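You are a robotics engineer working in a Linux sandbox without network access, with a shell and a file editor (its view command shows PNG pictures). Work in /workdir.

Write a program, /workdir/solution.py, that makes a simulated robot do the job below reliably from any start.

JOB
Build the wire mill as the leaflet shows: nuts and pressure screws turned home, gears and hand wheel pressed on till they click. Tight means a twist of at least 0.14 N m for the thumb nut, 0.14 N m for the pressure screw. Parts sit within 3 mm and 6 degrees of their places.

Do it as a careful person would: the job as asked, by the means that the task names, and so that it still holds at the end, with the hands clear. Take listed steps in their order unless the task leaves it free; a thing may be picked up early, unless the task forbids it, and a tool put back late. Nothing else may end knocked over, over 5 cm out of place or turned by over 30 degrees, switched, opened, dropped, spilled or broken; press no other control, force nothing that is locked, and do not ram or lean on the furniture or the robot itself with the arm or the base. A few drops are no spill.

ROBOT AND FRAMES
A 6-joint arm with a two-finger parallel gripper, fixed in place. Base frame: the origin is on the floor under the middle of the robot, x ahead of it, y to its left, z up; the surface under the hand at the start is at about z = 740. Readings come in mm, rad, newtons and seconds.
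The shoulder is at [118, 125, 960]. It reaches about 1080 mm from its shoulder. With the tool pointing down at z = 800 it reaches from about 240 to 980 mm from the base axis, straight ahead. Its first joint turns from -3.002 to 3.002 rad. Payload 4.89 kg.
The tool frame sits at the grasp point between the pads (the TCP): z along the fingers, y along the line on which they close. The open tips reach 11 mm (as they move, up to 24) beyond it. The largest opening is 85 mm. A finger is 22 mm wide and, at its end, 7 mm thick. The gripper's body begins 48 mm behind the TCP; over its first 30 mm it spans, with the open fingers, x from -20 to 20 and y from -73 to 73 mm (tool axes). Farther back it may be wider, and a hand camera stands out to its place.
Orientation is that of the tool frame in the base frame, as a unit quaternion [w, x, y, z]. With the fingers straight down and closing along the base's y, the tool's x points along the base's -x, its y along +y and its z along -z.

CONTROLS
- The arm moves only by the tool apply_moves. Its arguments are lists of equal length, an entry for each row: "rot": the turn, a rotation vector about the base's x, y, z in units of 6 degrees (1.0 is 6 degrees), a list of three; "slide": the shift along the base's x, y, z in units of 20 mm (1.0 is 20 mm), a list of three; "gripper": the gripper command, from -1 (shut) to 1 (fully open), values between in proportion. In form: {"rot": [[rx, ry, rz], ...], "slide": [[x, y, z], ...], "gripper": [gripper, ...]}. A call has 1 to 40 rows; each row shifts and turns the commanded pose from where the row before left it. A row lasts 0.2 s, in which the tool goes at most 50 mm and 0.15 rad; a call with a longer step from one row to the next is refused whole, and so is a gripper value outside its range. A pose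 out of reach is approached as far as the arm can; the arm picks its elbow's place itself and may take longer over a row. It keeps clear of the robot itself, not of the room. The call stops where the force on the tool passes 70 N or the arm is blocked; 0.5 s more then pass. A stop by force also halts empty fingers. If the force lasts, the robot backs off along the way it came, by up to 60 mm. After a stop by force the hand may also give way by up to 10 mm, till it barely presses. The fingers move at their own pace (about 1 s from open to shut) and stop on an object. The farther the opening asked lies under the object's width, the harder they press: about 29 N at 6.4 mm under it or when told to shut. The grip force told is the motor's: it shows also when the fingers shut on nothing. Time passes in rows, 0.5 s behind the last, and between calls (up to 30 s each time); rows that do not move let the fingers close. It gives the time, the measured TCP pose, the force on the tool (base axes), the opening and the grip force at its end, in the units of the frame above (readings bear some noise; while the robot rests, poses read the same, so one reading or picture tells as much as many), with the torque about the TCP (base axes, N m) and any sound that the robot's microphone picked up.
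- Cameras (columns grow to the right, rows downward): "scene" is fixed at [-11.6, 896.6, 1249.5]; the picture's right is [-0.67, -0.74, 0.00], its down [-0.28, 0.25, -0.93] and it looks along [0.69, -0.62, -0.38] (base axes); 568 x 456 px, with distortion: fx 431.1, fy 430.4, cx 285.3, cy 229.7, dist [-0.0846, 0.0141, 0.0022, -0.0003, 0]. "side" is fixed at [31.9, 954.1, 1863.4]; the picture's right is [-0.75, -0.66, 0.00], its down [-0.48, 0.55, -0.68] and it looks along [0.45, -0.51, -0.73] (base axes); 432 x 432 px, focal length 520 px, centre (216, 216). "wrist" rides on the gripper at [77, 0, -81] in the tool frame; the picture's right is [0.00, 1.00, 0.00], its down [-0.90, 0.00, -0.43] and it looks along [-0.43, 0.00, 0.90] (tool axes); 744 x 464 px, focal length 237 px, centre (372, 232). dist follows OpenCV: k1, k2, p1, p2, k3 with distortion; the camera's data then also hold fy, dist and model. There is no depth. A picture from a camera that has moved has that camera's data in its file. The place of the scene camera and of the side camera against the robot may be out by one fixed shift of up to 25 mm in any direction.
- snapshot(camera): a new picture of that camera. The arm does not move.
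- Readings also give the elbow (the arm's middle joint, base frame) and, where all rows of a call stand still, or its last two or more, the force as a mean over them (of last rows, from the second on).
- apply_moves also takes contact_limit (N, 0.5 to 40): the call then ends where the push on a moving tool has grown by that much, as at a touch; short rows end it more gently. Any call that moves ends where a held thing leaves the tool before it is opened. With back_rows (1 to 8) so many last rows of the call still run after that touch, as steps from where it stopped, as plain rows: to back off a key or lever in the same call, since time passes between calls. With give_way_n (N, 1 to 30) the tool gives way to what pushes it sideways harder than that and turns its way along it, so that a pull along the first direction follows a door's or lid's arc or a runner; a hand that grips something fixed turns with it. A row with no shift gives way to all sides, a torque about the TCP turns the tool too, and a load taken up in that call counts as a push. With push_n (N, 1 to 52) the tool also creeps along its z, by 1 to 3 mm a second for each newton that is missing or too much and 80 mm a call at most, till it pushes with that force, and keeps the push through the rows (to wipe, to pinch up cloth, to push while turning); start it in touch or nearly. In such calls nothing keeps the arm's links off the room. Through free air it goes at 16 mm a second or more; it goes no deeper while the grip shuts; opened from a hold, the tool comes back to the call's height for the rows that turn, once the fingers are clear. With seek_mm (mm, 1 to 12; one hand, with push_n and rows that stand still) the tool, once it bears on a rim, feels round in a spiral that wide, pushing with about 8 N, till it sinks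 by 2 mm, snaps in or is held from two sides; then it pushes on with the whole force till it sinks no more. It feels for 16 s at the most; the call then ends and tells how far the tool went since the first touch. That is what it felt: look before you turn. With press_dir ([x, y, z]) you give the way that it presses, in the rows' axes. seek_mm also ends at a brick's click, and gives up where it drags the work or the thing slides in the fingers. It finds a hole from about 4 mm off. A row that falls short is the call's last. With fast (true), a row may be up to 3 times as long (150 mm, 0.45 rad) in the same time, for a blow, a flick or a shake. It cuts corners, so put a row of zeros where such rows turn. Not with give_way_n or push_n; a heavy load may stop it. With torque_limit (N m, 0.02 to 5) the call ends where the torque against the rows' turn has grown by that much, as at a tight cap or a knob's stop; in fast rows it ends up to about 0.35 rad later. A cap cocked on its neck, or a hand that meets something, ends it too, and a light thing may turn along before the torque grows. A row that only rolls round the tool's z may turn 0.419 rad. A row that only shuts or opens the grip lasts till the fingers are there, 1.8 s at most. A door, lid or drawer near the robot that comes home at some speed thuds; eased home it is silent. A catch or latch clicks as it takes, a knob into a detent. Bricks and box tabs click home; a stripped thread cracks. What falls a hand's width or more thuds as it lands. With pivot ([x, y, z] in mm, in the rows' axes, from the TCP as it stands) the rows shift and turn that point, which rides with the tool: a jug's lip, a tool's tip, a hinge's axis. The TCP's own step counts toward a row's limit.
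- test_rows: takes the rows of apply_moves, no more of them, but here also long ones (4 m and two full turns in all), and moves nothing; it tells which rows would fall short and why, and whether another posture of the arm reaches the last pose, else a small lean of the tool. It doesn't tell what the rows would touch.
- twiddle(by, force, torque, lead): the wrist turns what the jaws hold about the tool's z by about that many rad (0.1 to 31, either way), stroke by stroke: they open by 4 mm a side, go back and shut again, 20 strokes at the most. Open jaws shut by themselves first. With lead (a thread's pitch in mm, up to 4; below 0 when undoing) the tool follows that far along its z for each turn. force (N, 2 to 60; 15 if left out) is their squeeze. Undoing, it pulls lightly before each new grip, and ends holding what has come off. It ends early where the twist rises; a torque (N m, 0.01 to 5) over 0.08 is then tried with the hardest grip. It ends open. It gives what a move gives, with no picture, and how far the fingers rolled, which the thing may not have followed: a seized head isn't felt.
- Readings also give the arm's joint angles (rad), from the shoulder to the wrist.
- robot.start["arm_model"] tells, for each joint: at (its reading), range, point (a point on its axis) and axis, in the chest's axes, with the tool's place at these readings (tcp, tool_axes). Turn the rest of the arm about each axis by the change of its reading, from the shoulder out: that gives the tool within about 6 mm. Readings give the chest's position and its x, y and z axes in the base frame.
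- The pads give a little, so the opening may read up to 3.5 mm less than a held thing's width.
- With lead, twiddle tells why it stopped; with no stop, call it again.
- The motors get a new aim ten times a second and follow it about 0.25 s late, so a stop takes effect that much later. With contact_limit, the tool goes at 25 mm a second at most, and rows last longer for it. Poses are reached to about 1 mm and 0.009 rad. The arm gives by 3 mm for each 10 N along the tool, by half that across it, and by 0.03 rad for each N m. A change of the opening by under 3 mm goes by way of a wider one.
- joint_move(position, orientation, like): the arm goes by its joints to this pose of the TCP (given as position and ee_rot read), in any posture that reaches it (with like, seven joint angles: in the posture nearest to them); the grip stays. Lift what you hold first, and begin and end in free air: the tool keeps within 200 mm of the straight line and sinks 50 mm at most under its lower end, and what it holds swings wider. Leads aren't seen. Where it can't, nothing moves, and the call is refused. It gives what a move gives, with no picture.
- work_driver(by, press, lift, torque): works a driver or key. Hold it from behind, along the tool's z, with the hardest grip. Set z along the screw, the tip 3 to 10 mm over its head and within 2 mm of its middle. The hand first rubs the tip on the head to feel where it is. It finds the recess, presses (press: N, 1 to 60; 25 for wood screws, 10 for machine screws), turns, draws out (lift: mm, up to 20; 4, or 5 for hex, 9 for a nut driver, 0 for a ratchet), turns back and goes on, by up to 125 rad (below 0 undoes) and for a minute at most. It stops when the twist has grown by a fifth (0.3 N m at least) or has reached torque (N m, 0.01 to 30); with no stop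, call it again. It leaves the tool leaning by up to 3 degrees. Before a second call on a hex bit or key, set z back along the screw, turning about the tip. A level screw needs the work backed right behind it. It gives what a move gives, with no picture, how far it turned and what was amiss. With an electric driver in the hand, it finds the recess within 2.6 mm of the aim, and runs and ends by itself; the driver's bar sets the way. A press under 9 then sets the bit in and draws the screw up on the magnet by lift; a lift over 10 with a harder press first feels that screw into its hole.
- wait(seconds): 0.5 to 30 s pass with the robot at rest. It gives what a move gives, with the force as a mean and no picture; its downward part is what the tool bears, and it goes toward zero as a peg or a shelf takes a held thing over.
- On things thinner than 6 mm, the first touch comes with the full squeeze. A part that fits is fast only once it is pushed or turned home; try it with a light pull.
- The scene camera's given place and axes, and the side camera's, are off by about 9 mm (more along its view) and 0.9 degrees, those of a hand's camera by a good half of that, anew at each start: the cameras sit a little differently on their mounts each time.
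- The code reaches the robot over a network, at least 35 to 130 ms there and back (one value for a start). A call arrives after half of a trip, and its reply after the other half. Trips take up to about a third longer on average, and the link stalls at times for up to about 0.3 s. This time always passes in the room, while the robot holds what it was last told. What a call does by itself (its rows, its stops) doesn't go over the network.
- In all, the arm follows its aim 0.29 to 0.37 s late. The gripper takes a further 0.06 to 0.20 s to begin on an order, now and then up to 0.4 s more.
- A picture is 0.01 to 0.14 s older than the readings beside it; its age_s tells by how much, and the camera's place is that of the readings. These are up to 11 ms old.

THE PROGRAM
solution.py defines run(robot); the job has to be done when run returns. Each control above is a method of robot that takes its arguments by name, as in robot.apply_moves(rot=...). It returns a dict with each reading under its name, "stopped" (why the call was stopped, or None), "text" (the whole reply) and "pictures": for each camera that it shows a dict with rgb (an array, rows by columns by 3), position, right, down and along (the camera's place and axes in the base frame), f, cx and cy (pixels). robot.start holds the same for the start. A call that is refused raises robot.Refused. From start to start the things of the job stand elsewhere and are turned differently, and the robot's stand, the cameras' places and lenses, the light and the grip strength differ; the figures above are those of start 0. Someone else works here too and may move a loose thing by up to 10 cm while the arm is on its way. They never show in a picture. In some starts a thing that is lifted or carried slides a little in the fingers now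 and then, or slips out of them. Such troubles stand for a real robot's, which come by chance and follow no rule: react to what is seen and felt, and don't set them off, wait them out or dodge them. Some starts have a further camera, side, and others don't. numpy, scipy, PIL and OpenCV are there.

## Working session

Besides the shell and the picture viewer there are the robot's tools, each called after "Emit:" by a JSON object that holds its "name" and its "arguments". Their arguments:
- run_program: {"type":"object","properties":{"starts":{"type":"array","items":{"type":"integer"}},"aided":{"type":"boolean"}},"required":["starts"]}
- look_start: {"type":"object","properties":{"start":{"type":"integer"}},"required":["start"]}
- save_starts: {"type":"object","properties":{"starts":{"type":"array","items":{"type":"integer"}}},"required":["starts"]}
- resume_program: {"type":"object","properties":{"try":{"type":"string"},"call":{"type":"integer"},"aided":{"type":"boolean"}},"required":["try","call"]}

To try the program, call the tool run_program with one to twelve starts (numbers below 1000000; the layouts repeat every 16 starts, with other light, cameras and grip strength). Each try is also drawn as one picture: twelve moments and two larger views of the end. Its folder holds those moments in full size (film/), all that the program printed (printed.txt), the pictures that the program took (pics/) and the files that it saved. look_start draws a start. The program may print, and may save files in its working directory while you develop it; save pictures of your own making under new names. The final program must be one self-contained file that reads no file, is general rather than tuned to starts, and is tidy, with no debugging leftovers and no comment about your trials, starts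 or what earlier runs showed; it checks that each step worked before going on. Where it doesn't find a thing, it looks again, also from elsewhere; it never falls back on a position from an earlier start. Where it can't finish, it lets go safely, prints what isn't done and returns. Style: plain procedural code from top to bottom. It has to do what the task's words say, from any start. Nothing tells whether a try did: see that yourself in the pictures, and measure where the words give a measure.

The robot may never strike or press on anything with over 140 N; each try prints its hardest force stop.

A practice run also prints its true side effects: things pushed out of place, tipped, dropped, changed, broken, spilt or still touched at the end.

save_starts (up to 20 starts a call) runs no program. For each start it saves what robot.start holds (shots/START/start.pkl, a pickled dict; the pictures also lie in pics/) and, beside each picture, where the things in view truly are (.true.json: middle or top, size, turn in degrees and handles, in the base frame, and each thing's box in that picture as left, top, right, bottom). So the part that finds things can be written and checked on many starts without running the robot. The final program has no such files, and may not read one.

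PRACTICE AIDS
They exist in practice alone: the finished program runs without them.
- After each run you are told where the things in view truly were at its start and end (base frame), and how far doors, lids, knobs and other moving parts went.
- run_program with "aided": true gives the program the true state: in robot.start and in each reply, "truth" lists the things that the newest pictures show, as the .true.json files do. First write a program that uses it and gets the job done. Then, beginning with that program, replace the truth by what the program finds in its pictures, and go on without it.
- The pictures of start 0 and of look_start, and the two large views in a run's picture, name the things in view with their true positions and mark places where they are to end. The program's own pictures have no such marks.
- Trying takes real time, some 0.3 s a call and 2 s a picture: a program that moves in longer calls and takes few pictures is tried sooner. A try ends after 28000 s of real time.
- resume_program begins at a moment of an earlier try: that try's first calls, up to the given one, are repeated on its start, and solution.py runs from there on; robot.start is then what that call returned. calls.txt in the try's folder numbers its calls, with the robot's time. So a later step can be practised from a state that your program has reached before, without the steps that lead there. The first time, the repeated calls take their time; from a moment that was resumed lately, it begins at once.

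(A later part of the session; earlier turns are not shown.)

```bash
cd /workdir; cat lg.py; python lg.py 018 'DROP|TROUBLE|FAILED|CRASH|bumped' 170 | head -200
```

```text
"""python lg.py RUN [pattern]: brief of the logs of a batch"""
import sys,glob,re
pat=sys.argv[2] if len(sys.argv)>2 else r'TROUBLE|FAILED|END|Error|sought|twiddle| plan .* False'
for d in sorted(glob.glob(f'/workdir/runs/{sys.argv[1]}_start*'),key=lambda s:int(s.split('start')[1])):
    print('==',d[14:]); st=''
    for l in open(d+'/log.txt'):
        if ' STEP ' in l: st=l.split()[4]
        if re.search(pat,l): print(f's{st}',l.strip()[:int(sys.argv[3]) if len(sys.argv)>3 else 110])
== 018_start40
s5 242.1 #132 p32 DROP plain roll 3 12 <[-46.7,171.9,122.0] z[-0.0,-0.0,-1.0] x[0.0,1.0,-0.0]>
s5 242.1 #132 p32 TROUBLE the plain roll slipped out of the fingers
s13 692.9 #349 p60 DROP pressure screw 3 7 <[-90.0,-129.8,97.2] z[-0.0,-0.0,-1.0] x[0.0,-1.0,0.0]>
s13 692.9 #349 p60 TROUBLE the pressure screw slipped out of the fingers
s16 1040.0 #509 p72 DROP pinion 4 15 <[-70.6,-292.1,99.2] z[-0.0,-0.01,-1.0] x[0.81,-0.59,0.0]>
s16 1040.0 #509 p72 TROUBLE the pinion slipped out of the fingers
== 018_start41
s8 356.2 #196 p43 DROP top plate 5 10 <[13.8,88.9,184.1] z[-0.0,-0.0,-1.0] x[-0.5,0.87,-0.0]>
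s8 356.2 #196 p43 TROUBLE the top plate slipped out of the fingers
s12 722.7 #361 p64 DROP black gear 3 10 <[-74.8,-207.0,120.3] z[0.0,0.61,-0.79] x[-0.0,-0.79,-0.61]>
s12 722.7 #361 p64 TROUBLE the black gear slipped out of the fingers
== 018_start42
s2 176.4 #92 p25 DROP grooved roll 2 13 <[-111.4,211.8,78.5] z[-0.0,-0.0,-1.0] x[0.0,-1.0,-0.0]>
s2 176.4 #92 p25 TROUBLE the grooved roll slipped out of the fingers
s14 766.8 #399 p68 DROP pressure screw 1 16 <[115.8,-351.2,96.6] z[-0.0,0.0,-1.0] x[-0.17,-0.98,-0.0]>
s14 766.8 #399 p68 TROUBLE the pressure screw slipped out of the fingers
s16 1226.4 #582 p78 DROP pinion 10 15 <[-39.1,-75.5,201.6] z[0.0,0.0,-1.0] x[-1.0,-0.08,-0.0]>
s16 1226.4 #582 p78 TROUBLE the pinion slipped out of the fingers
== 018_start43
s5 300.3 #158 p36 DROP plain roll 3 12 <[-47.0,171.8,122.1] z[0.0,-0.0,-1.0] x[0.0,-1.0,0.0]>
s5 300.3 #158 p36 TROUBLE the plain roll slipped out of the fingers
s6 357.2 #191 p43 DROP black block 3 12 <[-3.7,92.1,154.6] z[0.0,-0.0,-1.0] x[0.85,-0.53,0.0]>
s6 357.2 #191 p43 TROUBLE the black block slipped out of the fingers
s10 573.3 #294 p59 DROP thumb nut 3 9 <[-53.6,-39.4,178.4] z[-0.0,-0.0,-1.0] x[-1.0,-0.0,0.0]>
s10 573.3 #294 p59 TROUBLE the thumb nut slipped out of the fingers
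s11 768.3 #382 p74 DROP white gear 5 12 <[-56.0,-189.3,120.0] z[-0.0,0.0,-1.0] x[-0.0,-1.0,-0.0]>
s11 768.3 #382 p74 TROUBLE the white gear slipped out of the fingers
s11 825.1 #417 p79 TROUBLE the white gear does not click
s11 1119.4 #568 p154 TROUBLE no white gear is to be seen
s11 1286.9 #659 p199 TROUBLE no white gear is to be seen
s11 1597.5 #818 p278 TROUBLE no white gear is to be seen
s11 1597.5 #818 p278 FAILED no white gear is to be seen
s12 1614.8 #828 p279 DROP black gear 4 10 <[-49.7,-170.5,105.5] z[0.0,0.26,-0.97] x[0.0,-0.97,-0.26]>
s12 1614.8 #828 p279 TROUBLE the black gear slipped out of the fingers
s12 2201.1 #1097 p412 CRASH Traceback (most recent call last): |   File "solution.py", line 2054, in run |     carry_out(step) |     ~~~~~~~~~^^^^^^ |   File "solution.py", l
== 018_start44
s2 166.8 #87 p24 DROP grooved roll 5 13 <[-61.3,116.7,145.4] z[-0.0,0.0,-1.0] x[0.0,1.0,0.0]>
s2 166.8 #87 p24 TROUBLE the grooved roll slipped out of the fingers
s4 263.4 #142 p36 DROP red block 8 13 <[-8.1,-50.0,186.8] z[-0.0,-0.0,-1.0] x[-1.0,-0.01,0.0]>
s4 263.4 #142 p36 TROUBLE the red block slipped out of the fingers
s5 385.9 #197 p47 DROP plain roll 8 12 <[0.0,-0.2,172.4] z[0.0,0.0,-1.0] x[0.0,-1.0,-0.0]>
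s5 385.9 #197 p47 TROUBLE the plain roll slipped out of the fingers
s9 527.3 #282 p65 DROP thumb nut 5 11 <[-7.7,62.6,196.4] z[-0.0,-0.0,-1.0] x[1.0,-0.0,-0.0]>
s9 527.3 #282 p65 TROUBLE the thumb nut slipped out of the fingers
s11 804.5 #384 p77 DROP pressure screw 9 16 <[-135.3,5.7,97.3] z[-0.0,-0.0,-1.0] x[0.8,-0.6,-0.0]>
s11 804.5 #384 p77 TROUBLE the pressure screw slipped out of the fingers
s11 835.0 #401 p81 DROP white gear 8 12 <[0.0,-92.4,138.2] z[0.0,0.0,-1.0] x[0.0,-1.0,-0.0]>
s11 835.0 #401 p81 TROUBLE the white gear slipped out of the fingers
s16 1280.8 #623 p101 DROP pinion 8 14 <[-20.5,-130.0,191.0] z[-0.0,0.0,-1.0] x[-0.96,-0.29,0.0]>
s16 1280.8 #623 p101 TROUBLE the pinion slipped out of the fingers
== 018_start45
s2 159.1 #79 p23 DROP grooved roll 5 13 <[-61.2,115.7,145.4] z[-0.0,0.0,-1.0] x[0.0,1.0,0.0]>
s2 159.1 #79 p23 TROUBLE the grooved roll slipped out of the fingers
s3 239.1 #118 p32 DROP red block 9 14 <[-2.4,26.9,186.6] z[0.0,-0.0,-1.0] x[-1.0,-0.09,-0.0]>
s3 239.1 #118 p32 TROUBLE the red block slipped out of the fingers
s3 285.0 #140 p38 TROUBLE the red block slipped out of the fingers
s5 408.8 #207 p50 DROP plain roll 4 12 <[-37.8,137.2,140.1] z[0.0,0.0,-1.0] x[0.0,-1.0,-0.0]>
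s5 408.8 #207 p50 TROUBLE the plain roll slipped out of the fingers
s14 900.1 #448 p78 DROP pressure screw 3 16 <[-18.3,-279.8,96.9] z[-0.0,0.0,-1.0] x[-0.15,-0.99,-0.0]>
s14 900.1 #448 p78 TROUBLE the pressure screw slipped out of the fingers
s14 937.5 #465 p82 DROP pressure screw 8 16 <[45.4,-87.6,175.5] z[-0.0,0.0,-1.0] x[0.01,1.0,0.0]>
s14 937.5 #465 p82 TROUBLE the pressure screw slipped out of the fingers
s14 997.4 #494 p87 TROUBLE the pressure screw does not turn home
s16 1400.2 #667 p103 DROP pinion 3 12 <[-132.4,-128.6,110.0] z[0.0,0.0,-1.0] x[-0.63,-0.78,-0.0]>
s16 1400.2 #667 p103 TROUBLE the pinion slipped out of the fingers
== 018_start46
s1 126.2 #62 p20 TROUBLE the fingers missed the bearing
s2 187.2 #98 p27 DROP grooved roll 6 13 <[-44.8,84.3,172.4] z[-0.0,0.0,-1.0] x[-0.0,-1.0,-0.0]>
s2 187.2 #98 p27 TROUBLE the grooved roll slipped out of the fingers
s4 303.1 #161 p39 DROP red block 3 9 <[20.6,-74.8,189.8] z[-0.13,0.01,-0.99] x[-0.99,0.09,0.14]>
s4 303.1 #161 p39 TROUBLE the red block slipped out of the fingers
s5 409.8 #216 p50 DROP plain roll 4 12 <[-37.7,137.5,140.0] z[0.0,-0.0,-1.0] x[0.0,-1.0,0.0]>
s5 409.8 #216 p50 TROUBLE the plain roll slipped out of the fingers
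s6 468.6 #253 p57 DROP black block 11 16 <[-15.4,28.3,182.4] z[0.0,0.0,-1.0] x[-0.99,0.13,-0.0]>
s6 468.6 #253 p57 TROUBLE the black block slipped out of the fingers
s8 589.4 #312 p69 DROP top plate 5 11 <[8.9,115.1,183.9] z[0.0,-0.0,-1.0] x[0.31,-0.95,0.0]>
s8 589.4 #312 p69 TROUBLE the top plate slipped out of the fingers
s9 653.6 #351 p78 DROP thumb nut 3 12 <[-55.9,-72.0,174.0] z[-0.0,0.0,-1.0] x[0.0,1.0,-0.0]>
s9 653.6 #351 p78 TROUBLE the thumb nut slipped out of the fingers
s10 798.7 #411 p85 DROP pressure screw 1 8 <[-120.6,-47.9,98.0] z[0.0,-0.0,-1.0] x[0.87,-0.49,0.0]>
s10 798.7 #411 p85 TROUBLE the pressure screw slipped out of the fingers
s12 1072.7 #547 p115 DROP black gear 2 10 <[-99.8,-237.1,120.8] z[-0.0,0.61,-0.79] x[0.0,-0.79,-0.61]>
s12 1072.7 #547 p115 TROUBLE the black gear slipped out of the fingers
s12 1208.1 #611 p130 TROUBLE the black gear does not click
s12 1244.7 #632 p135 TROUBLE the black gear does not click
s12 1281.6 #654 p140 TROUBLE the black gear does not click
s12 1281.6 #654 p140 FAILED the black gear does not click
s13 1341.4 #692 p146 TROUBLE the hand wheel does not click
s13 1378.3 #714 p151 TROUBLE the hand wheel does not click
s13 1415.7 #736 p156 TROUBLE the hand wheel does not click
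s13 1415.7 #736 p156 FAILED the hand wheel does not click
s15 1572.6 #805 p160 DROP pressure screw 4 14 <[3.2,-245.0,105.1] z[-0.0,0.0,-1.0] x[0.1,-0.99,-0.0]>
s15 1572.6 #805 p160 TROUBLE the pressure screw slipped out of the fingers
s16 1745.8 #886 p167 DROP pinion 9 13 <[-29.2,-26.5,211.4] z[-0.0,0.0,-1.0] x[0.99,-0.17,-0.0]>
s16 1745.8 #886 p167 TROUBLE the pinion slipped out of the fingers
== 018_start47
s1 121.4 #56 p19 bumped 8.34 [0.0,0.5,-0.6]
s4 273.4 #142 p34 DROP red block 8 14 <[-54.4,188.4,82.9] z[0.44,-0.18,-0.88] x[0.82,-0.32,0.47]>
s4 273.4 #142 p34 TROUBLE the red block slipped out of the fingers
s8 474.2 #247 p52 DROP top plate 4 11 <[-3.3,154.5,168.9] z[0.47,-0.1,-0.88] x[0.86,-0.18,0.48]>
s8 474.2 #247 p52 TROUBLE the top plate slipped out of the fingers
s9 534.5 #285 p59 DROP thumb nut 4 12 <[-31.1,-68.7,178.4] z[0.0,-0.0,-1.0] x[0.5,0.86,-0.0]>
s9 534.5 #285 p59 TROUBLE the thumb nut slipped out of the fingers
s11 823.1 #400 p71 DROP white gear 4 12 <[-74.7,-221.5,120.1] z[-0.0,0.0,-1.0] x[0.01,-1.0,-0.0]>
s11 823.1 #400 p71 TROUBLE the white gear slipped out of the fingers
s11 935.7 #458 p95 DROP pressure screw 4 12 <[-95.4,-261.2,121.0] z[-0.0,0.0,-1.0] x[0.71,0.71,-0.0]>
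s11 935.7 #458 p95 TROUBLE the pressure screw slipped out of the fingers
s11 2202.6 #1147 p438 CRASH Traceback (most recent call last): |   File "solution.py", line 2054, in run |     carry_out(step) |     ~~~~~~~~~^^^^^^ |   File "solution.py", l
== 018_start48
s1 151.4 #72 p22 TROUBLE the bearing slipped out of the fingers
s5 305.4 #166 p38 DROP plain roll 7 12 <[-9.5,34.7,172.4] z[0.0,0.0,-1.0] x[-0.0,-1.0,-0.0]>
s5 305.4 #166 p38 TROUBLE the plain roll slipped out of the fingers
s9 515.1 #285 p58 TROUBLE the fingers missed the thumb nut
s11 868.8 #433 p78 DROP white gear 8 12 <[0.0,-92.6,138.7] z[0.0,0.0,-1.0] x[0.0,-1.0,-0.0]>
s11 868.8 #433 p78 TROUBLE the white gear slipped out of the fingers
s12 937.1 #473 p86 TROUBLE the black gear slipped out of the fingers
s12 971.0 #491 p90 DROP pressure screw 4 10 <[-53.7,-135.8,96.5] z[0.0,-0.0,-1.0] x[0.5,0.86,-0.0]>
s12 971.0 #491 p90 TROUBLE the pressure screw slipped out of the fingers
s12 1001.8 #508 p94 DROP black gear 3 10 <[-75.2,-207.0,121.9] z[-0.01,0.61,-0.79] x[0.01,-0.79,-0.61]>
s12 1001.8 #508 p94 TROUBLE the black gear slipped out of the fingers
== 018_start49
s1 115.4 #56 p20 DROP bearing 7 11 <[0.0,-42.0,177.6] z[0.0,0.0,-1.0] x[-1.0,0.0,-0.0]>
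s1 115.4 #56 p20 TROUBLE the bearing slipped out of the fingers
s3 266.7 #133 p34 DROP red block 9 48 <[-175.3,-119.7,96.1] z[-0.0,0.0,-1.0] x[-0.18,0.98,0.0]>
s3 266.7 #133 p34 TROUBLE the red block slipped out of the fingers
s4 328.4 #170 p41 DROP red block 1 10 <[57.8,-149.6,122.6] z[-0.0,-0.0,-1.0] x[-0.9,-0.43,0.0]>
s4 328.4 #170 p41 TROUBLE the red block slipped out of the fingers
s7 476.8 #242 p54 DROP black block 6 10 <[-3.1,-42.0,187.9] z[0.13,0.0,-0.99] x[0.99,-0.0,0.13]>
s7 476.8 #242 p54 TROUBLE the black block slipped out of the fingers
s14 908.0 #456 p81 DROP pressure screw 3 12 <[-95.3,-88.8,171.1] z[0.0,0.0,-1.0] x[-0.03,-1.0,-0.0]>
s14 908.0 #456 p81 TROUBLE the pressure screw slipped out of the fingers
s14 937.6 #472 p85 DROP pressure screw 9 13 <[0.0,42.1,222.9] z[0.0,0.0,-1.0] x[-0.0,1.0,0.0]>
s14 937.6 #472 p85 TROUBLE the pressure screw slipped out of the fingers
== 018_start50
s0 84.1 #41 p17 DROP bearing 3 12 <[44.4,-109.7,154.0] z[-0.0,-0.0,-1.0] x[-0.98,-0.19,0.0]>
s0 84.1 #41 p17 TROUBLE the bearing slipped out of the fingers
s2 186.6 #97 p27 DROP grooved roll 7 13 <[-27.7,52.5,172.4] z[0.0,0.0,-1.0] x[-0.0,-1.0,-0.0]>
s2 186.6 #97 p27 TROUBLE the grooved roll slipped out of the fingers
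s6 371.1 #194 p45 DROP black block 41 50 <[-4.5,26.2,185.7] z[0.13,0.01,-0.99] x[0.81,-0.57,0.1]>
s6 371.1 #194 p45 TROUBLE the black block slipped out of the fingers
s8 599.1 #299 p63 TROUBLE the top plate does not go into its place
s8 603.6 #301 p63 TROUBLE the arm did not get through: out of reach
s8 607.2 #303 p63 TROUBLE the arm did not get through: out of reach
s8 610.0 #305 p63 TROUBLE the arm did not get through: out of reach
s8 610.0 #305 p63 FAILED the arm did not get through: out of reach
s8 610.0 #305 p63 CRASH Traceback (most recent call last): |   File "solution.py", line 2054, in run |     carry_out(step) |     ~~~~~~~~~^^^^^^ |   File "solution.py", line
== 018_start51
s2 161.1 #84 p23 DROP grooved roll 1 13 <[-127.5,243.5,78.4] z[-0.0,-0.0,-1.0] x[-0.0,-1.0,0.0]>
s2 161.1 #84 p23 TROUBLE the grooved roll slipped out of the fingers
s8 383.1 #222 p45 DROP top plate 4 12 <[28.8,206.4,124.1] z[0.12,0.35,-0.93] x[0.31,0.88,0.37]>
s8 383.1 #222 p45 TROUBLE the top plate slipped out of the fingers
s10 571.6 #303 p55 DROP thumb nut 6 11 <[-40.9,-32.9,196.4] z[-0.0,-0.0,-1.0] x[1.0,-0.02,-0.0]>
s10 571.6 #303 p55 TROUBLE the thumb nut slipped out of the fingers
s10 724.2 #399 p101 bumped 5.80 [-0.6,-0.4,0.2]
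s10 935.7 #535 p168 TROUBLE no thumb nut is to be seen
s10 997.6 #578 p189 TROUBLE there is no way to grasp the thumb nut
s10 1137.7 #669 p234 TROUBLE no thumb nut is to be seen
s10 1198.7 #712 p255 TROUBLE there is no way to grasp the thumb nut
s10 1342.9 #803 p300 TROUBLE no thumb nut is to be seen
s10 1342.9 #803 p300 FAILED no thumb nut is to be seen
s13 1432.8 #855 p305 DROP hand wheel 1 8 <[-44.3,-186.2,89.4] z[-0.0,0.13,-0.99] x[0.0,-0.99,-0.13]>
s13 1432.8 #855 p305 TROUBLE the hand wheel slipped out of the fingers
s14 1541.9 #907 p314 TROUBLE the arm did not get through: out of reach
s14 1544.1 #909 p314 TROUBLE the arm did not get through: out of reach
s14 1673.3 #964 p338 TROUBLE the arm did not get through: out of reach
s14 1673.3 #964 p338 FAILED the arm did not get through: out of reach
s14 1673.3 #964 p338 CRASH Traceback (most recent call last): |   File "solution.py", line 2054, in run |     carry_out(step) |     ~~~~~~~~~^^^^^^ |   File "solution.py", li
```

```bash
cd /workdir; cat src/0_head.py src/a_arm.py src/h_steps.py src/d_find.py
```

```text
"""Builds the wire mill from its parts, as the leaflet shows."""
from functools import cache
from itertools import combinations, product
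from types import SimpleNamespace as Bag

import cv2
import numpy as np
from scipy.linalg import block_diag
from scipy.optimize import least_squares
from scipy.spatial import ConvexHull
from scipy.spatial.transform import Rotation

# ---------------------------------------------------------------- poses
# Poses are 4x4 matrices in mm. Once the mill is found, all of them are in the mill's frame: the origin is
# under the middle of the mill on the mat, x points away from the robot and y runs along the rolls.

X, Y, Z = np.eye(3)
DOWN = np.diag([-1.0, 1.0, -1.0])
S = Bag()  # the robot's state and what is known about the bench


class Trouble(Exception):
    """A step did not work out; the message says why."""


def turn(axis, degrees):
    return Rotation.from_rotvec(np.asarray(axis, float) * np.radians(degrees)).as_matrix()


def rotvec(R):
    return Rotation.from_matrix(R).as_rotvec()


def pose(p=(0, 0, 0), R=np.eye(3)):
    T = np.eye(4)
    T[:3, :3], T[:3, 3] = R, p
    return T


def inv(T):
    return pose(-T[:3, :3].T @ T[:3, 3], T[:3, :3].T)


def apply(T, points):
    return np.asarray(points, float) @ T[:3, :3].T + T[:3, 3]


def shifted(T, by):
    return pose(by) @ T


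def unit(v):
    return v / (np.linalg.norm(v, axis=-1, keepdims=True) + 1e-12)


def angle(a, b):
    return np.degrees(np.arccos(np.clip(unit(a) @ unit(b), -1, 1)))


def tilt(T):
    """How far tool poses are from pointing straight down, in degrees."""
    return np.degrees(np.arccos(np.clip(-T[..., 2, 2], -1, 1)))


def apart(A, B):
    """Distance in mm and angle in degrees between two poses."""
    return np.linalg.norm(A[:3, 3] - B[:3, 3]), np.degrees(np.linalg.norm(rotvec(A[:3, :3] @ B[:3, :3].T)))


def swing(a, b):
    """The shortest rotation that takes direction a to direction b."""
    axis = np.cross(a, b)
    if np.linalg.norm(axis) < 1e-9:
        axis = np.cross(a, [0.6, 0.48, 0.64])
    return turn(unit(axis), angle(a, b))


def hand(yaw, lean=0.0):
    """Tool axes pointing down, leaning away from the camera's side by lean and turned by yaw."""
    return turn(Z, yaw) @ turn(Y, -lean) @ DOWN


# ---------------------------------------------------------------- the arm

def measure_arm(start):
    model = start["arm_model"]
    point, axis = np.array(model["point"]), np.array(model["axis"])

    def link(i, j):
        return np.linalg.norm(np.cross(point[j] - point[i], axis[1]))

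    S.arm = Bag(base=point[0] + start["chest position"], side=(point[6] - point[0]) @ axis[1],
                stretch=link(1, 3) + link(3, 4), wrist=(point[6] - point[5]) @ -axis[5],
                tool=np.linalg.norm(point[6] - model["tcp"]) + (point[6] - point[5]) @ axis[6],
                roll=model["range"][6][1])


def joints(T):
    """The arm's posture at tool poses: spare reach in mm, angles in rad, and the axes of its wrist and forearm."""
    T = S.mill @ T
    x, z = T[..., :3, 0], T[..., :3, 2]
    c = T[..., :3, 3] - S.arm.tool * z - S.arm.base
    base = np.arctan2(c[..., 1], c[..., 0]) - np.arcsin(np.minimum(1, S.arm.side / np.hypot(c[..., 0], c[..., 1])))
    n = np.stack([-np.sin(base), np.cos(base), 0 * base], axis=-1)
    e = unit(np.cross(z, n))
    end = c - S.arm.side * n - S.arm.wrist * e
    spare = S.arm.stretch - np.linalg.norm(end, axis=-1)
    rise = np.sqrt(np.maximum(0, spare * (2 * S.arm.stretch - spare)))[..., None] / 2
    return Bag(spare=spare, base=base, bend=np.arccos(np.clip(np.sum(z * n, -1), -1, 1)),
               roll=np.arctan2(np.sum(np.cross(-e, x) * z, -1), np.sum(-e * x, -1)),
               links=[(c + 60 * z, c - 20 * z), (c + 10 * e, c - (S.arm.wrist + 10) * e),
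                      (c - S.arm.wrist * e, end - 14 * n), (end + 7 * n, end / 2 + rise * np.cross(unit(end), n))])


def reachable(T):
    """Whether the arm gets to tool poses and keeps off the walls there."""
    j = joints(T)
    ends = apply(inv(S.mill), np.array(j.links) + S.arm.base)
    return (((ends[..., 0] < S.back_wall - 45) & (ends[..., 1] > S.side_wall + 35)).all((0, 1)) & (j.spare > 6)
            & (j.spare < 600) & (abs(j.bend - np.pi / 2) < 1.15) & (abs(j.roll) < S.arm.roll - 0.15))


def unwound_yaw(T):
    """The tool's yaw in degrees, counted on as the wrist is wound."""
    j, R = joints(T), swing(T[:3, 2], -Z) @ T[:3, :3]
    near = np.degrees(j.base - j.roll - np.arctan2(S.mill[1, 0], S.mill[0, 0]))
    return near + (np.degrees(np.arctan2(-R[0, 1], R[1, 1])) - near + 180) % 360 - 180


def between(A, B, step, degrees):
    """Poses from A on to B: a straight line, with the wrist turning the way that its range allows."""
    a, b = unwound_yaw(A), unwound_yaw(B)
    la, lb = rotvec(swing(-Z, A[:3, 2])), rotvec(swing(-Z, B[:3, 2]))
    spin = np.hypot(b - a, np.degrees(np.linalg.norm(lb - la)))
    n = int(max(1, np.ceil(apart(A, B)[0] / step), np.ceil(spin / degrees)))
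    return [pose(A[:3, 3] + u * (B[:3, 3] - A[:3, 3]),
                 Rotation.from_rotvec(la + u * (lb - la)).as_matrix() @ hand(a + u * (b - a)))
            for u in np.arange(1, n + 1) / n]


def take(reply):
    """Keep the readings of a reply. Returns why the call stopped or that the arm has met something, else None."""
    w, x, y, z = reply["ee_rot"]
    met = "leant" in reply["text"] and "leant" not in S.reply["text"]
    S.reply, S.gap = reply, reply["finger_gap"]
    S.tool = inv(S.mill) @ pose(reply["position"], Rotation.from_quat([x, y, z, w]).as_matrix())
    S.force = S.mill[:3, :3].T @ (reply.get("mean force") or reply["contact_force"])
    S.heard += reply.get("heard") or ""
    return reply["stopped"] or ("the arm leant on something" if met else None)


def follow(poses, gaps=None, **options):
    """Run one row for each pose, starting from the measured one. Returns why it stopped early, or None."""
    gaps = [S.asked] * len(poses) if gaps is None else gaps
    R, chain = S.mill[:3, :3], [S.tool] + list(poses)
    slide = [(R @ (B[:3, 3] - A[:3, 3]) / 20).round(6).tolist() for A, B in zip(chain, poses)]
    rot = [(R @ rotvec(B[:3, :3] @ A[:3, :3].T) / np.radians(6)).round(6).tolist() for A, B in zip(chain, poses)]
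    gripper = [float(np.clip(gap / 42.5 - 1, -1, 1)) for gap in gaps]
    S.asked = gaps[-1]
    for i in range(0, len(poses), 40):
        rows = slice(i, i + 40)
        stopped = take(S.robot.apply_moves(slide=slide[rows], rot=rot[rows], gripper=gripper[rows], **options))
        if stopped:
            return stopped
    return None


def rows_to(goals, step=42.0, degrees=7.5):
    """Poses for the rows that lead through the goals in straight lines."""
    return [T for A, B in zip([S.tool, *goals], goals) for T in between(A, B, step, degrees)]


def grip(gap):
    follow([S.tool], [gap])


# ---------------------------------------------------------------- the leaflet's steps

def make_step(name, place, entry, lead, lean, way=-Z, across=0 * X, drop=0, R=np.eye(3), fasten=None, sink=0):
    """A part goes along way to its place. It meets the mill at entry mm from there and starts lead mm before that.
    The hand may lean so far, must not close along across, and may let go by drop mm early.
    A thread takes the part on by sink mm."""
    return Bag(name=name, pose=pose(place, R), entry=entry, lead=lead, lean=lean, way=way, across=across, drop=drop,
               fasten=fasten, sink=sink, part=None, turns=0)


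LEVEL, SQUARE = turn(X, 90), turn(Z, 90)
CRADLED = {"grooved roll": (-145, 275, 19.6), "plain roll": (-75, 275, 19.6), "black gear": (-150, -285, 15.6),
           "white gear": (-150, -345, 15.6), "hand wheel": (-63.4, -221, 36)}
STEPS = [*[make_step("bearing", (0, y, 42), 76.8, 30, 8, across=X, drop=3, R=SQUARE) for y in (42, -42)],
         make_step("grooved roll", (0, 0, 51), 16, 90, 8, R=LEVEL),
         *[make_step("red block", (0, y, 67), 59.7, 30, 15, across=X, drop=5, R=SQUARE) for y in (42, -42)],
         make_step("plain roll", (0, 0, 84), 16, 56, 8, R=LEVEL),
         *[make_step("black block", (0, y, 95), 26.8, 30, 15, across=X, drop=8, R=SQUARE) for y in (42, -42)],
         make_step("top plate", (0, 0, 121), 25, 12, 30),
         *[make_step("thumb nut", (y / 2, y, 133.8), 9, 12, 15, fasten="turn", sink=6) for y in (42, -42)],
         make_step("white gear", (0, -61.5, 84), 14.5, 12, 46, way=Y, drop=5, R=LEVEL, fasten="press"),
         make_step("black gear", (0, -61.5, 51), 18.4, 28, 46, way=Y, drop=10, R=LEVEL, fasten="press"),
         make_step("hand wheel", (0, -79.2, 51), 17, 12, 46, way=Y, drop=5, R=LEVEL, fasten="press"),
         *[make_step("pressure screw", (0, y, 155.6), 5.8, 12, 38, across=Y, fasten="turn", sink=8.1)
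           for y in (42, -42)],
         make_step("pinion", (0, 0, 160.5), 17.5, 12, 30)]


# ---------------------------------------------------------------- finding the mill

HALF_TURNS = [np.eye(3), turn(Z, 180), turn(X, 180), turn(Y, 180)]
FRAME = finish(frame_shape(), round=False, twins=HALF_TURNS[:2], colour=2)
MAT = finish(board_shape())
SEAT = np.repeat([4, 0.015], 3)  # how far a camera may sit off its given place, in mm and rad


def align(views):
    """Set the mill's place and the wrist camera's seat roughly, so that all views of the mill's frame agree."""
    marks, mill = [], S.mill
    for view in views:
        T = search(FRAME, [view], [np.eye(4)], grid(30, 2.5), 1)[0]
        T = fit(FRAME, T, [view], (8, 6, 4, 3, 2), (15, 15, 15, 3, 3, 3))
        marks.append(project(view, apply(T, FRAME.skin[::200]))[0])

    def errors(x):
        S.mill, S.mount = mill @ pose(x[:3], turn(Z, x[3])), nudge(np.eye(4), x[4:] * SEAT)
        return np.r_[np.ravel([project(v, FRAME.skin[::200])[0] - uv for v, uv in zip(views, marks)]), x[4:]]

    errors(least_squares(errors, np.zeros(10), loss="soft_l1").x)


def calibrate(views, spans):
    """Refine the mill's place and the camera's seat on the edges of the frame, the mat and the finger pads."""
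    seen = [(v, seen_edges(s, np.eye(4), v, None), False) for v in views for s in (FRAME, MAT)]
    seen += [(v, pad_edges(), True) for v in views]
    for span in spans:
        measured, J = [], []
        for view, rows, in_hand in [entry for entry in seen if len(entry[1])]:
            m, C = measure(view, rows, inv(S.mill) @ view.tool if in_hand else np.eye(4), span), camera(view)
            of_mill = np.c_[m.pull, np.cross(m.points, m.pull)[:, 2] / 50] * (not in_hand) * 20
            of_seat = -np.c_[m.pull @ C[:3, :3], np.cross(m.points - C[:3, 3], m.pull) @ C[:3, :3]] * SEAT
            measured.append(m)
            J.append(np.c_[of_mill, of_seat])
        gone = np.r_[np.zeros(4), np.r_[S.mount[:3, 3], rotvec(S.mount[:3, :3])] / SEAT]
        step = best_step(np.vstack(J), measured, span, gone)
        S.mill = S.mill @ pose(step[:3] * 20, turn(Z, np.degrees(step[3] * 0.4)))
        S.mount = S.mount @ nudge(np.eye(4), step[4:] * SEAT)
```

```bash
cd /workdir; cat src/j_work.py
```

```text
# ---------------------------------------------------------------- handling the parts

def touch(T, limit, step=5):
    """Move towards a pose until the push grows by a limit. Returns whether it did."""
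    stopped = follow(rows_to([T], step), contact_limit=limit)
    check_grip(stopped)
    return bool(stopped)


def take_up(thing, grasp):
    """Pick a part up. Returns False if things no longer lie as planned."""
    S.failed.append(thing.pose @ grasp.G)
    travel(thing.pose @ grasp.G @ pose(-HOVER * Z), grasp.opening)
    if not confirm(thing):
        S.failed.pop()
        return False
    T, width = thing.pose @ grasp.G, grasp.pinch.width
    go(T @ pose(-14 * Z), step=16)
    if not touch(T, 5, 3.5):
        aim(T)
    elif apart(S.tool, T)[0] < 3.5:
        go(S.tool @ pose(-Z))
    else:
        note('bumped', apart(S.tool, T)[0], S.force)
        go(T @ pose(-HOVER * Z), step=16)
        forget(thing)
        look_around(thing.last[:3, 3])
        return False
    planned, seen = inv(grasp.G), inv(S.tool) @ thing.pose
    grip(0)
    S.hold = shifted(planned, (seen - planned)[:3, 3] * (1, 0, 1))
    S.held, S.grasp = thing, grasp
    forget(thing)
    note('gripped', thing.name, width, S.gap, seen[:3, 3] - planned[:3, 3])
    if abs(S.gap - width) > 4:
        let_go(thing.last, 40)
        raise Trouble(f"the fingers missed the {thing.name}")
    S.failed.pop()
    go(shifted(S.tool, 24 * Z), step=8)
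    return True


def let_go(T, back, opening=None):
    """Open the fingers, take the part to be at T and draw back along them."""
    S.held.pose, S.held = T, None
    grip(opening or S.grasp.opening)
    go(S.tool @ pose(-back * Z), step=14)


def put_down(seat, drop):
    """Set the held part down as seat says, or let go of it from drop mm above that."""
    s, planned = S.held.shape, seat @ inv(S.hold)
    travel(shifted(planned, (drop + 20) * Z))
    look_in_hand()
    if tilt(seat @ inv(S.hold)) > max(30, tilt(planned) + 3):
        seat = standing(s, (planned @ S.hold)[:3, :3], seat[:2, 3], seat[2, 3] + lowest(s, seat[:3, :3]))
    go(shifted(seat @ inv(S.hold), (drop + 7) * Z), step=12)
    touch(shifted(seat @ inv(S.hold), (drop or -3) * Z), 3, 1.2)
    let_go(seat if seat is S.held.last else tipped(s, seat), 30)


def way_left(step):
    return (step.pose[:3, 3] - (S.tool @ S.hold)[:3, 3]) @ step.way


def seek(step, reach):
    """Push the held part along its way and feel round for the way in."""
    check_grip(follow([S.tool] * 3, push_n=8, seek_mm=reach, press_dir=(S.mill[:3, :3] @ step.way).tolist()))
    note('sought', way_left(step), S.force)


def slide_in(step, drop):
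    """Slide the held part on till it is drop mm short of its place. Returns whether it got there."""
    for _ in range(4):
        met = touch(shifted(S.tool, step.way * min(max(6, way_left(step) - step.entry + 6), way_left(step) - drop)), 4, 2)
        note('entered', met, way_left(step), S.force)
        if way_left(step) < step.entry - 3.5:
            met = touch(shifted(S.tool, step.way * (way_left(step) - drop)), 8)
            note('deep', met, way_left(step), drop, S.force)
            if not met or way_left(step) < drop + 2.5:
                return True
        seek(step, 3)
        if not drop + 2.5 < way_left(step) < step.entry - 3.5:
            break
    return way_left(step) < drop + 2.5


def stand_in(step):
    """Lower a screw till it touches. Returns whether its tip is in the hole, where it is held from the side."""
    met = touch(shifted(S.tool, (way_left(step) + 6) * step.way), 4, 2)
    note('entered', met, way_left(step), S.force)
    for again in (False, True) if met else ():
        if again or way_left(step) > 2:
            seek(step, 3 + 3 * again)
        eased = shifted(S.tool, Z)
        go(eased)
        held = touch(eased @ pose(4 * Y), 4, 1)
        note('felt', held, apart(S.tool, eased)[0], way_left(step), S.force)
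        go(shifted(eased, -Z))
        if held:
            return True
    return False


def insert(step, plan):
    """Bring the held part to its place, feeling for the way in where it bears on a rim."""
    def short_by(mm):
        return shifted(plan.seat @ inv(S.hold), -step.way * mm)

    travel(short_by(step.entry + step.lead))
    for _ in range(3):
        look_in_hand()
        go(short_by(step.entry + step.lead))
        if not touch(short_by(step.entry + 3), 6):
            aim(short_by(step.entry + 3))
        if stand_in(step) if step.name == "pressure screw" else slide_in(step, plan.drop):
            return
        go(shifted(S.tool, -step.way * (step.entry + step.lead - way_left(step))), step=8)
    raise Trouble(f"the {step.name} does not go into its place")


def roll_to(yaw, gap, **options):
    """Set the fingers, then roll the upright tool to a yaw."""
    by = yaw - unwound_yaw(S.tool)
    n = int(abs(by) / 23) + 1
    rows = [pose(S.tool[:3, 3], turn(Z, by * i / n) @ S.tool[:3, :3]) for i in range(n + 1)]
    return follow(rows, [gap] * len(rows), **options)


def tighten():
    """Twist with the hardest grip. Returns whether the twist rose to well over what counts as tight."""
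    for torque in (0.22, 0.175):
        stopped = take(S.robot.twiddle(by=0.9, torque=torque))
        note('twiddle', torque, stopped)
        if "rose" in (stopped or ""):
            return True
    return False


def turn_home(step):
    """Run a nut or a screw down its thread with a grip that slides before it strips, then tighten it."""
    nut = step.name == "thumb nut"
    width, tips = (21.4, 123.5) if nut else (50.8, 138.5)
    place = np.r_[step.pose[:2, 3], tips + tip_reach(width)]
    free = unwound_yaw(S.tool) + np.degrees(joints(S.tool).roll)
    middle, half = (free, 140) if nut else (90 if free > 0 else -90, 60)
    half = min(half, 165 - abs(middle - free))
    start, tight = pose(place, hand(middle + half)), False
    S.asked = width + 9
    go(shifted(S.tool, max(0, place[2] + 25 - S.tool[2, 3]) * Z), shifted(start, 25 * Z))
    touch(start, 6)
    for stroke in range(int(1800 / half)):
        aim(start, 1.6 if stroke else 0.7)
        stopped = roll_to(middle - half, width - 117 / width, torque_limit=0.1)
        step.turns += (middle + half - unwound_yaw(S.tool)) / 360
        note('stroke', stroke, step.turns, S.gap, S.reply["grip_force"], S.force, S.reply["ft_torque"], unwound_yaw(S.tool) - middle, stopped)
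        if S.gap < width - 1.7:
            break
        roll_to(middle + half, width + 9)
        if stopped:
            aim(start)
            tight = tighten()
            if tight:
                break
            roll_to(middle + half, width + 9)
    S.asked = width + 9
    go(S.tool, shifted(S.tool, 45 * Z), step=14)
    if not tight or step.turns < 3.5:
        raise Trouble(f"the {step.name} does not turn home")


def press_home(step):
    """Push a gear or the wheel along its shaft with the edges of both fingertips till it clicks."""
    face, gap = (9.6 if step.name == "hand wheel" else 7), 14
    R = turn(X, 12) @ hand(90)
    home = pose(step.pose[:3, 3] - face * Y - R @ (-11, 0, tip_reach(gap)), R)
    start = shifted(home, (step.part.pose[1, 3] - step.pose[1, 3] - 6) * Y)
    travel(shifted(start, (0, -8, 40)), gap)
    go(start, step=14)
    aim(start)
    for limit in (7, 10, 14, 14):
        if "snap" not in S.heard:
            met = touch(shifted(home, 3 * Y), limit, 1)
            note('press', limit, met, S.tool[:3, 3] - home[:3, 3], S.force, S.heard)
    go(start, step=6)
    go(shifted(start, (0, -8, 40)), step=14)
    if "snap" not in S.heard:
        raise Trouble(f"the {step.name} does not click")


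# ---------------------------------------------------------------- building the mill

def in_the_way(thing, step, planner):
    """The loose parts that have to go before a planner finds a grasp for a part."""
    def distance(other):
        return min(apart(other.pose, T)[0] for T in (thing.pose, step.pose))

    near = sorted((t for t in loose() if t is not thing and distance(t) < 200),
                  key=lambda other: distance(other) + 999 * (other.name in CRADLED), reverse=True)
    if not near or not planner(thing, step, near):
        return []
    for other in list(near):
        rest = [t for t in near if t is not other]
        if rest and planner(thing, step, rest):
            near = rest
    return near


def next_move(step):
    """The part to take up next for a step, the plan for it, and whether that brings it to its place."""
    things = hunt(step.name)
    plans = [(plan.cost, i, plan) for i, thing in enumerate(things) for plan in [plan_step(thing, step)] if plan]
    if plans:
        return things[min(plans)[1]], min(plans)[2], True
    asides = [(thing, plan, False) for thing in things for plan in [plan_aside(thing, step)] if plan]
    for thing, plan, _ in asides if step.name not in CRADLED else []:
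        moved = Bag(**vars(thing) | {"pose": tipped(thing.shape, plan.seat)})
        if min(angle(thing.pose[2, :3], seat[2, :3]) for seat, _ in seats_of(thing, step)) > 10:
            return thing, plan, False
        if plan_step(moved, step, [thing]):
            return thing, plan, False
    for planner in [plan_step] if asides else [plan_step, plan_aside]:
        for other in in_the_way(things[0], step, planner):
            plan = plan_aside(other, next(s for s in STEPS if s.name == other.name))
            if plan:
                return other, plan, False
    if not asides:
        for thing in things:
            thing.shape.doubted += [thing.pose] * 2
            forget(thing)
        raise Trouble(f"there is no way to grasp the {step.name}")
    return asides[0]


def bring(step):
    """Get a part into its place, by way of the mat where it has to be turned or another one is in the way."""
    for _ in range(12):
        thing, plan, direct = next_move(step)
        note('plan', thing.name, direct, plan.pinch.width, plan.opening, plan.cost, plan.drop, tilt(thing.pose @ plan.G), tilt(plan.seat @ plan.G), thing.pose)
        if not take_up(thing, plan):
            continue
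        if not direct:
            put_down(plan.seat, plan.drop)
            continue
        S.heard = ""
        insert(step, plan)
        seat = plan.seat
        if step.fasten == "press":
            if not plan.drop:
                touch(shifted(S.tool, (way_left(step) + 3) * Y), 7, 1)
                note('pushed', way_left(step), S.heard)
            seat = shifted(seat, -way_left(step) * Y)
        step.part, thing.built = thing, True
        return let_go(seat, 10 if step.fasten == "turn" else 45, min(85, plan.pinch.width + 7))
    raise Trouble(f"the {step.name} could not be brought to its place")


def home_of(thing, step):
    """The pose in which a part is to end."""
    R = step.pose[:3, :3] if thing.pose is None else thing.pose[:3, :3]
    return shifted(twin(thing.shape, step.pose, pose(R=R)), step.sink * step.way)


def fasten(step):
    """Press or turn a part home where its step calls for that, and check that it is there."""
    thing = step.part
    if step.fasten == "press" and "snap" not in S.heard:
        press_home(step)
    if step.fasten == "turn":
        turn_home(step)
    thing.pose = home = home_of(thing, step)
    if step.fasten != "press":
        between_posts = step.across @ X > 0
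        view = look(home[:3, 3], 190, np.copysign(70, unwound_yaw(S.tool)), 20, 3) if between_posts else snapshot()
        study(view)
        if not (is_home(seen_in_mill(thing, step, home, [view]), home)
                or is_home(seen_in_mill(thing, step, home, look_at_mill()), home)):
            raise Trouble(f"the {step.name} is not to be seen in its place")


def recover(step):
    """After a mishap, put back what is still held, or else look where the part has got to."""
    if S.held and is_gripped():
        return put_down(S.held.last, 0)
    thing, p = S.held or step.part, S.tool[:3, 3]
    if S.held:
        S.held = None
        grip(S.grasp.pinch.width + 7)
    go(S.tool @ pose(-25 * Z), step=14)
    if not thing or thing.name != step.name or not thing.built and np.hypot(*(p - step.pose[:3, 3])[:2]) > 60:
        return look_around(p)
    thing.pose = home = home_of(thing, step)
    views = look_at_mill()
    thing.pose = seen_in_mill(thing, step, home, views)
    thing.built = is_home(thing.pose, home) or thing.pose is not None and bool(step.fasten)
    step.part = thing if thing.built else None
    if thing.pose is None:
        update(views, reach=260)


def carry_out(step):
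    """Do one step of the leaflet, over again where something goes amiss."""
    troubles = []
    while len(troubles) < 10 and all(troubles.count(why) < 3 or "slipped" in why for why in troubles):
        try:
            if troubles:
                recover(step)
            if not step.part:
                bring(step)
            return fasten(step)
        except (Trouble, S.robot.Refused) as error:
            troubles.append(str(error))
            note('TROUBLE', str(error))
    raise Trouble(troubles[-1])


def leave():
    """Set down what is still held, if need be right below the hand, and take the hand clear of everything."""
    try:
        if S.held and is_gripped():
            put_down(S.held.last, 0)
    except (Trouble, S.robot.Refused) as error:
        print(f"Could not put the part back: {error}.")
    if S.held and is_gripped():
        follow(rows_to([shifted(S.tool, (TABLE - S.tool[2, 3]) * Z)], 5), contact_limit=4)
        grip(min(85, S.gap + 15))
    follow(rows_to([shifted(S.tool, 60 * Z)]))


def run(robot):
    S.robot, S.reply, S.mill, S.mount = robot, robot.start, pose(752 * Z), np.eye(4)
    S.back_wall, S.side_wall = np.inf, -np.inf
    S.things, S.failed, S.held, S.asked, S.heard = [], [], None, 85, ""
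    measure_arm(robot.start)
    take(robot.start)
    done = 0
    try:
        survey(find_mill())
        for step in STEPS:
            note('STEP', done, step.name)
            carry_out(step)
            done += 1
    except Exception as error:
        note('CRASH', __import__('traceback').format_exc())
        print(f"Stopped: {error}. Not done: {', '.join(step.name for step in STEPS[done:])}.")
    leave()
```

```bash
cd /workdir; cat src/i_look.py
```

```text
# ---------------------------------------------------------------- getting about and looking

EYE = np.array([77.0, 0, -81])  # the wrist camera's place on the tool


def is_gripped():
    return S.gap > S.grasp.pinch.width - 6 and S.reply["grip_force"] > 8


def check_grip(stopped):
    if S.held and (not is_gripped() or "left" in (stopped or "")):
        raise Trouble(f"the {S.held.name} slipped out of the fingers")


def go(*goals, step=42.0, degrees=7.5):
    """Move through free air. If something is in the way, back off the way that the hand came."""
    path = [S.tool, *rows_to(goals, step, degrees)]
    stopped = follow(path[1:])
    check_grip(stopped)
    if stopped or apart(S.tool, goals[-1])[0] > 12:
        reached = np.argmin([sum(apart(S.tool, T)) for T in path])
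        follow(rows_to(path[max(0, reached - 1)::-1][:2]))
        raise Trouble(f"the arm did not get through: {stopped or 'out of reach'}")


def aim(T, within=0.7):
    """Correct what is left of the way to a pose."""
    for _ in range(3):
        off, degrees = apart(S.tool, T)
        if off > within or degrees > within + 0.2:
            go(T)


def safe_heights(poses):
    """How high the TCP has to be for hand, arm and load to pass over everything at each of the poses."""
    heights, points = np.maximum(relief(13), 42), hand_points(85, 0 if S.held else 40)
    if S.held:
        points = np.vstack([points, apply(S.hold, S.held.shape.skin)])
    return poses[:, 2, 3] + 12 - np.minimum(headroom(heights, poses, points), arm_room(heights, poses))


def travel(goal, gap=None):
    """Go to a pose, no higher than it takes to pass over everything."""
    S.asked = gap or S.asked
    path = np.array([S.tool] + between(S.tool, goal, 13, 2.5))
    steps = abs(np.subtract.outer(range(len(path)), range(len(path))))
    z = np.maximum(path[:, 2, 3], (safe_heights(path) - 9 * np.maximum(0, steps - 2)).max(1))
    path[:, 2, 3] = np.minimum(np.maximum.accumulate(z), np.maximum.accumulate(z[::-1])[::-1])
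    rise, sink = int(path[0, 2, 3] > S.tool[2, 3] + 2), int(path[-1, 2, 3] > goal[2, 3] + 2)
    go(*[path[0]] * 2 * rise, *path[3:-1:3], *[path[-1]] * 2 * sink, goal, step=48, degrees=8)


def look(target, distance, yaw, lean, off=0.0):
    """A view of a target from the given side, or from as near to that as the arm gets."""
    for more in range(0, 50, 5):
        R = hand(yaw * (1 - more / 60), lean + more)
        T = pose(target - distance * R @ turn(Y, -off) @ Z - R @ EYE, R)
        T[2, 3] = max(T[2, 3], safe_heights(T[None])[0])
        if reachable(T):
            break
    travel(T, 85)
    return snapshot()


def bluest(view):
    """Where on the bench a view shows something blue and as tall as the mill's frame."""
    r, _, b = np.log(cv2.resize(view.rgb, None, fx=0.5, fy=0.5, interpolation=cv2.INTER_AREA) + 8.0).transpose(2, 0, 1)
    blue, spots = ramp(b - r, 0.2, 0.8), grid(1000, 10)
    spots = spots[(spots[:, 0] > 400) & (np.hypot(*spots.T[:2]) > 600)]
    index, inside = pixels_of(view, spots[:, None] + np.vstack([grid(40, 20, [5]), grid(20, 20, (40, 70, 100))]))
    return spots[(blue.take(index) * inside).sum(1).argmax()]


def find_mill():
    """Find the mill's frame, roughly at first, and take the measure of it and of the camera. Returns the views."""
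    guess = bluest(view_of(S.robot.start["pictures"]["scene"]))
    for x, y in [guess[:2], *product((650, 800), (0, 300, -300, 600))]:
        options = [pose((x - back, y, 300), hand(0, 10)) for back in range(70, 400, 30)]
        go(shifted(S.tool, (300 - S.tool[2, 3]) * Z), next((T for T in options if reachable(T)), options[0]))
        view = snapshot()
        p = bluest(view)
        guesses = search(FRAME, [view], [pose(p, turn(Z, a)) for a in range(-90, 90, 4)], grid(36, 3), 3)
        fitted = [fit(FRAME, T, [view], (8, 6, 4, 3, 2, 1.5), (15, 15, 10, 1.5, 1.5, 6)) for T in guesses]
        share, T = max(((found / (due + 100), T) for T in fitted for due, found in [agreement(FRAME, T, [view])]),
                       key=lambda result: result[0])
        note('mill', guess, p, share, T)
        if share > 0.35:
            break
    else:
        raise Trouble("the mill's frame is not to be seen")
    S.mill = S.mill @ twin(FRAME, pose(T[:3, 3] * (1, 1, 0), swing(T[:3, 2], Z) @ T[:3, :3]), np.eye(4))
    S.back_wall, S.side_wall = BENCH[1, 0], BENCH[0, 1]
    take(S.reply)
    add_thing("frame", FRAME, np.eye(4), True)
    S.leaflet = add_thing("leaflet", finish(leaflet_shape()), pose((125, 0, TABLE)), True)
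    views = [look(70 * Z, *side) for side in ((260, 0, 10, 5), (200, 0, 40), (200, -80, 30, 3), (200, 80, 30, 3),
                                              (230, 150, 0, 15))]
    S.leaflet.pose, S.things = None, S.things[:1]
    align(views)
    calibrate(views, (4, 3, 2, 1.5))
    take(S.reply)
    return views


def sweep():
    """Views of the whole bench from above."""
    views = []
    for x, y in [(-130, y) for y in (-380, -190, 0, 190, 380)] + [(40, y) for y in (380, 190, 0, -190, -380)]:
        options = [pose((x - 3 * lean, y, 195), hand(0, lean)) for lean in range(0, 45, 5)]
        T = next((T for T in options if reachable(T)), None)
        if T is not None:
            T[2, 3] = max(T[2, 3], safe_heights(T[None])[0])
            travel(T, 85)
            views.append(snapshot())
    return views


def survey(views):
    """Find the leaflet and all the parts."""
    views += sweep()
    calibrate(views, (3, 2, 1.5, 1.5))
    take(S.reply)
    for x, y, *size in HOLDERS:
        add_thing("holder", finish(holder_shape(*size)), pose((x, y, 0)), True)
    for view in views[5:]:
        study(view)
    S.leaflet.pose = find_leaflet(views[5:])
    S.things.append(S.leaflet)
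    for s in STEPS:
        add_thing(s.name, KINDS[s.name], pose(CRADLED[s.name], LEVEL) if s.name in CRADLED else None)
    update(views)


def is_there(thing, views):
    """Whether the views bear out a part's pose, or None if they show too little of it."""
    s, chosen = thing.shape, best_views(views, thing.pose[:3, 3], 3, thing)
    if agreement(s, thing.pose, chosen, thing)[0] < 130:
        return None
    T = fit(s, thing.pose, chosen, (2, 1.5), (1, 1, 0.5, 1, 1, 2), but=thing)
    note('there', thing.name, len(chosen), clarity(thing, T, chosen), filled(s, T, chosen), mismatch(s, T, thing.pose))
    return bool(clarity(thing, T, chosen) > 1.1 and mismatch(s, T, thing.pose) < 3)


def update(views, centre=np.zeros(3), reach=700):
    """Forget the parts that are no longer where they were, and find the missing ones."""
    for view in views:
        study(view)
    for thing in loose():
        if apart(thing.pose, pose(centre))[0] < reach - 60 and is_there(thing, views) is False:
            forget(thing)
    find_parts(views, centre, reach)


def look_around(p):
    """Look at a place from three sides and take stock of the parts round it."""
    p = np.array([p[0], p[1], 10])
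    yaws = (-65, 0, 65) if unwound_yaw(S.tool) < 0 else (65, 0, -65)
    views = [look(p, 215, yaw, 15) for yaw in yaws]
    update(views, p, 230)
    return views


def look_at_mill():
    sides = [(230, 150, 0, 15), (200, 80, 30, 3), (200, 0, 40), (200, -80, 30, 3), (230, -150, 0, 15)]
    views = [look(70 * Z, *side) for side in sides[::-1 if unwound_yaw(S.tool) < 0 else 1]]
    for view in views:
        study(view)
    return views


def hunt(name):
    """The loose parts of a name, after looking ever more widely for those that are missing."""
    def lost():
        return [thing for thing in missing() if thing.name == name]

    for thing in lost():
        if thing.pose is None and thing.last is not None:
            look_around(thing.last[:3, 3])
    if lost():
        update(sweep())
    if lost():
        views = look_at_mill()
        for view in views:
            study_mill(view, KINDS[name].colour)
        find_parts(views, reach=100, anyhow=True, heights=range(14, 180, 11))
    for p in product((-120, 70), (-300, -100, 100, 300)):
        if lost():
            find_parts(look_around(p), np.array([*p, 0]), 200, anyhow=True)
    things = [thing for thing in loose() if thing.name == name]
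    if not things:
        raise Trouble(f"no {name} is to be seen")
    return things


def confirm(thing):
    """Look whether a part and its neighbours still lie where they did. If not, find them anew."""
    s, view, was = thing.shape, snapshot(), thing.pose
    study(view)
    turned = [pose(was[:3, 3], turn(Z, a) @ was[:3, :3]) for a in range(-30, 31, 10)]
    fitted = [fit(s, T, [view], (4, 3, 2, 1.5), (1.5, 1.5, 1e-3, 1e-3, 1e-3, 4), but=thing)
              for T in (was, *search(s, [view], turned, grid(15, 1.5), 1), *[was @ F for F in s.flips])]
    own, *rivals = shares(s, fitted, [view], thing)
    again = doubts(s, was) > 0
    note('confirm', thing.name, own, np.array(rivals), clarity(thing, fitted[0], [view]), filled(s, fitted[0], [view]), mismatch(s, fitted[0], was), again, fitted[0])
    if clarity(thing, fitted[0], [view]) < (0.9 if again else 1.3) or own < max(rivals) - (0.2 if again else 0.04):
        s.doubted.append(was)
        forget(thing)
        look_around(was[:3, 3])
        return False
    thing.pose, thing.sure = fitted[0], np.inf
    gone = [t for t in loose() if t is not thing and apart(t.pose, was)[0] < 170 and is_there(t, [view]) is False]
    if gone and not again:
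        s.doubted.append(thing.pose)
        look_around((gone[0].pose[:3, 3] + was[:3, 3]) / 2)
        return False
    return True


def look_in_hand():
    """Measure how the held part sits between the fingers. If it has slid, then most likely downwards."""
    s, view, T = S.held.shape, snapshot(), S.tool @ S.hold
    closing = S.tool[:3, 1]
    along = T[:3, 2] if abs(T[:3, 2] @ closing) < 0.7 else T[:3, 1]
    axes = np.c_[np.cross(closing, along), closing, along]
    spin, pads = S.grasp.pinch.spin, S.tool @ pose(15 * Z)
    still = fit(s, T, [view], (3, 2, 1.5), (0.6, 0.1, 0.6, 0.3, 1.5, spin / 2), axes)
    turned = [pads @ pose(R=turn(Y, a)) @ inv(pads) @ T @ pose(R=turn(Z, b)) for a in range(-24, 25, 4)
              for b in ([0] if s.round or spin < 2 else range(-18, 19, 6))]
    shifts = grid(11, 1)[:, [0, 2, 1]] @ S.tool[:3, :3].T
    guesses = search(s, [view], turned, shifts, 3) + search(s, [view], [T], np.outer(range(2, 12), -Z), 1)
    slid = [fit(s, U, [view], (4, 3, 2, 1.5), (3, 0.1, 3, 0.3, 6, spin), axes) for U in guesses]
    odd = [min(0.2, 0.05 + 0.04 * np.hypot(*(U - T)[:2, 3])) for U in slid]
    best = (still, *slid)[np.argmax(shares(s, [still, *slid], [view]) - [0, *odd])]
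    note('inhand', S.held.name, shares(s, [still, *slid], [view]), np.r_[(best - T)[:3, 3], np.degrees(rotvec(best[:3, :3] @ T[:3, :3].T))], best is still, best)
    S.hold = inv(S.tool) @ best


def own_colour(thing, T, views):
    """The share of a part's visible surface that has the right colour in the views if it stands at T."""
    s, hits = thing.shape, [0.4]
    for view in views:
        points = apply(T, s.skin[::1 + len(s.skin) // 300])
        planes = np.vstack([screens(view, T[:3, 3], s.radius, thing), carried(s.planes, T)])
        index, inside = pixels_of(view, points)
        index = index[inside & ~hidden(planes, points, camera(view)[:3, 3], 0.6)]
        hits += list(view.colours.reshape(-1, 5)[index, s.colour] / 255)
    return np.mean(hits)


def seen_in_mill(thing, step, home, views):
    """The pose in which the views show a part at home or on the way there, or None."""
    s, views = thing.shape, best_views(views, home[:3, 3], 3, thing) or views
    turned = [home @ pose(R=turn(Z, a)) for a in (range(-40, 41, 4) if step.name == "pinion" else [0])]
    shifts = -np.outer(np.arange(step.entry + step.sink if len(views) > 1 else 1), step.way)
    fitted = [fit(s, T, views, (3, 2, 1.5), (1, 1, 1, 1, 1, 2), but=thing)
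              for T in (home, *search(s, views, turned, shifts, 1))]
    share = shares(s, fitted, views, thing)
    best = int(share[1] > share[0] + 0.05)
    note('seated', step.name, len(views), share, clarity(thing, fitted[best], views), own_colour(thing, fitted[best], views), (fitted[best] - home)[:3, 3], apart(fitted[best], home)[1])
    seen = clarity(thing, fitted[best], views) > 1.1 and (thing.built or own_colour(thing, fitted[best], views) > 0.2)
    return fitted[best] if seen else None


def is_home(T, home):
    return T is not None and apart(T, home)[0] < 3 and apart(T, home)[1] < 4.5
```

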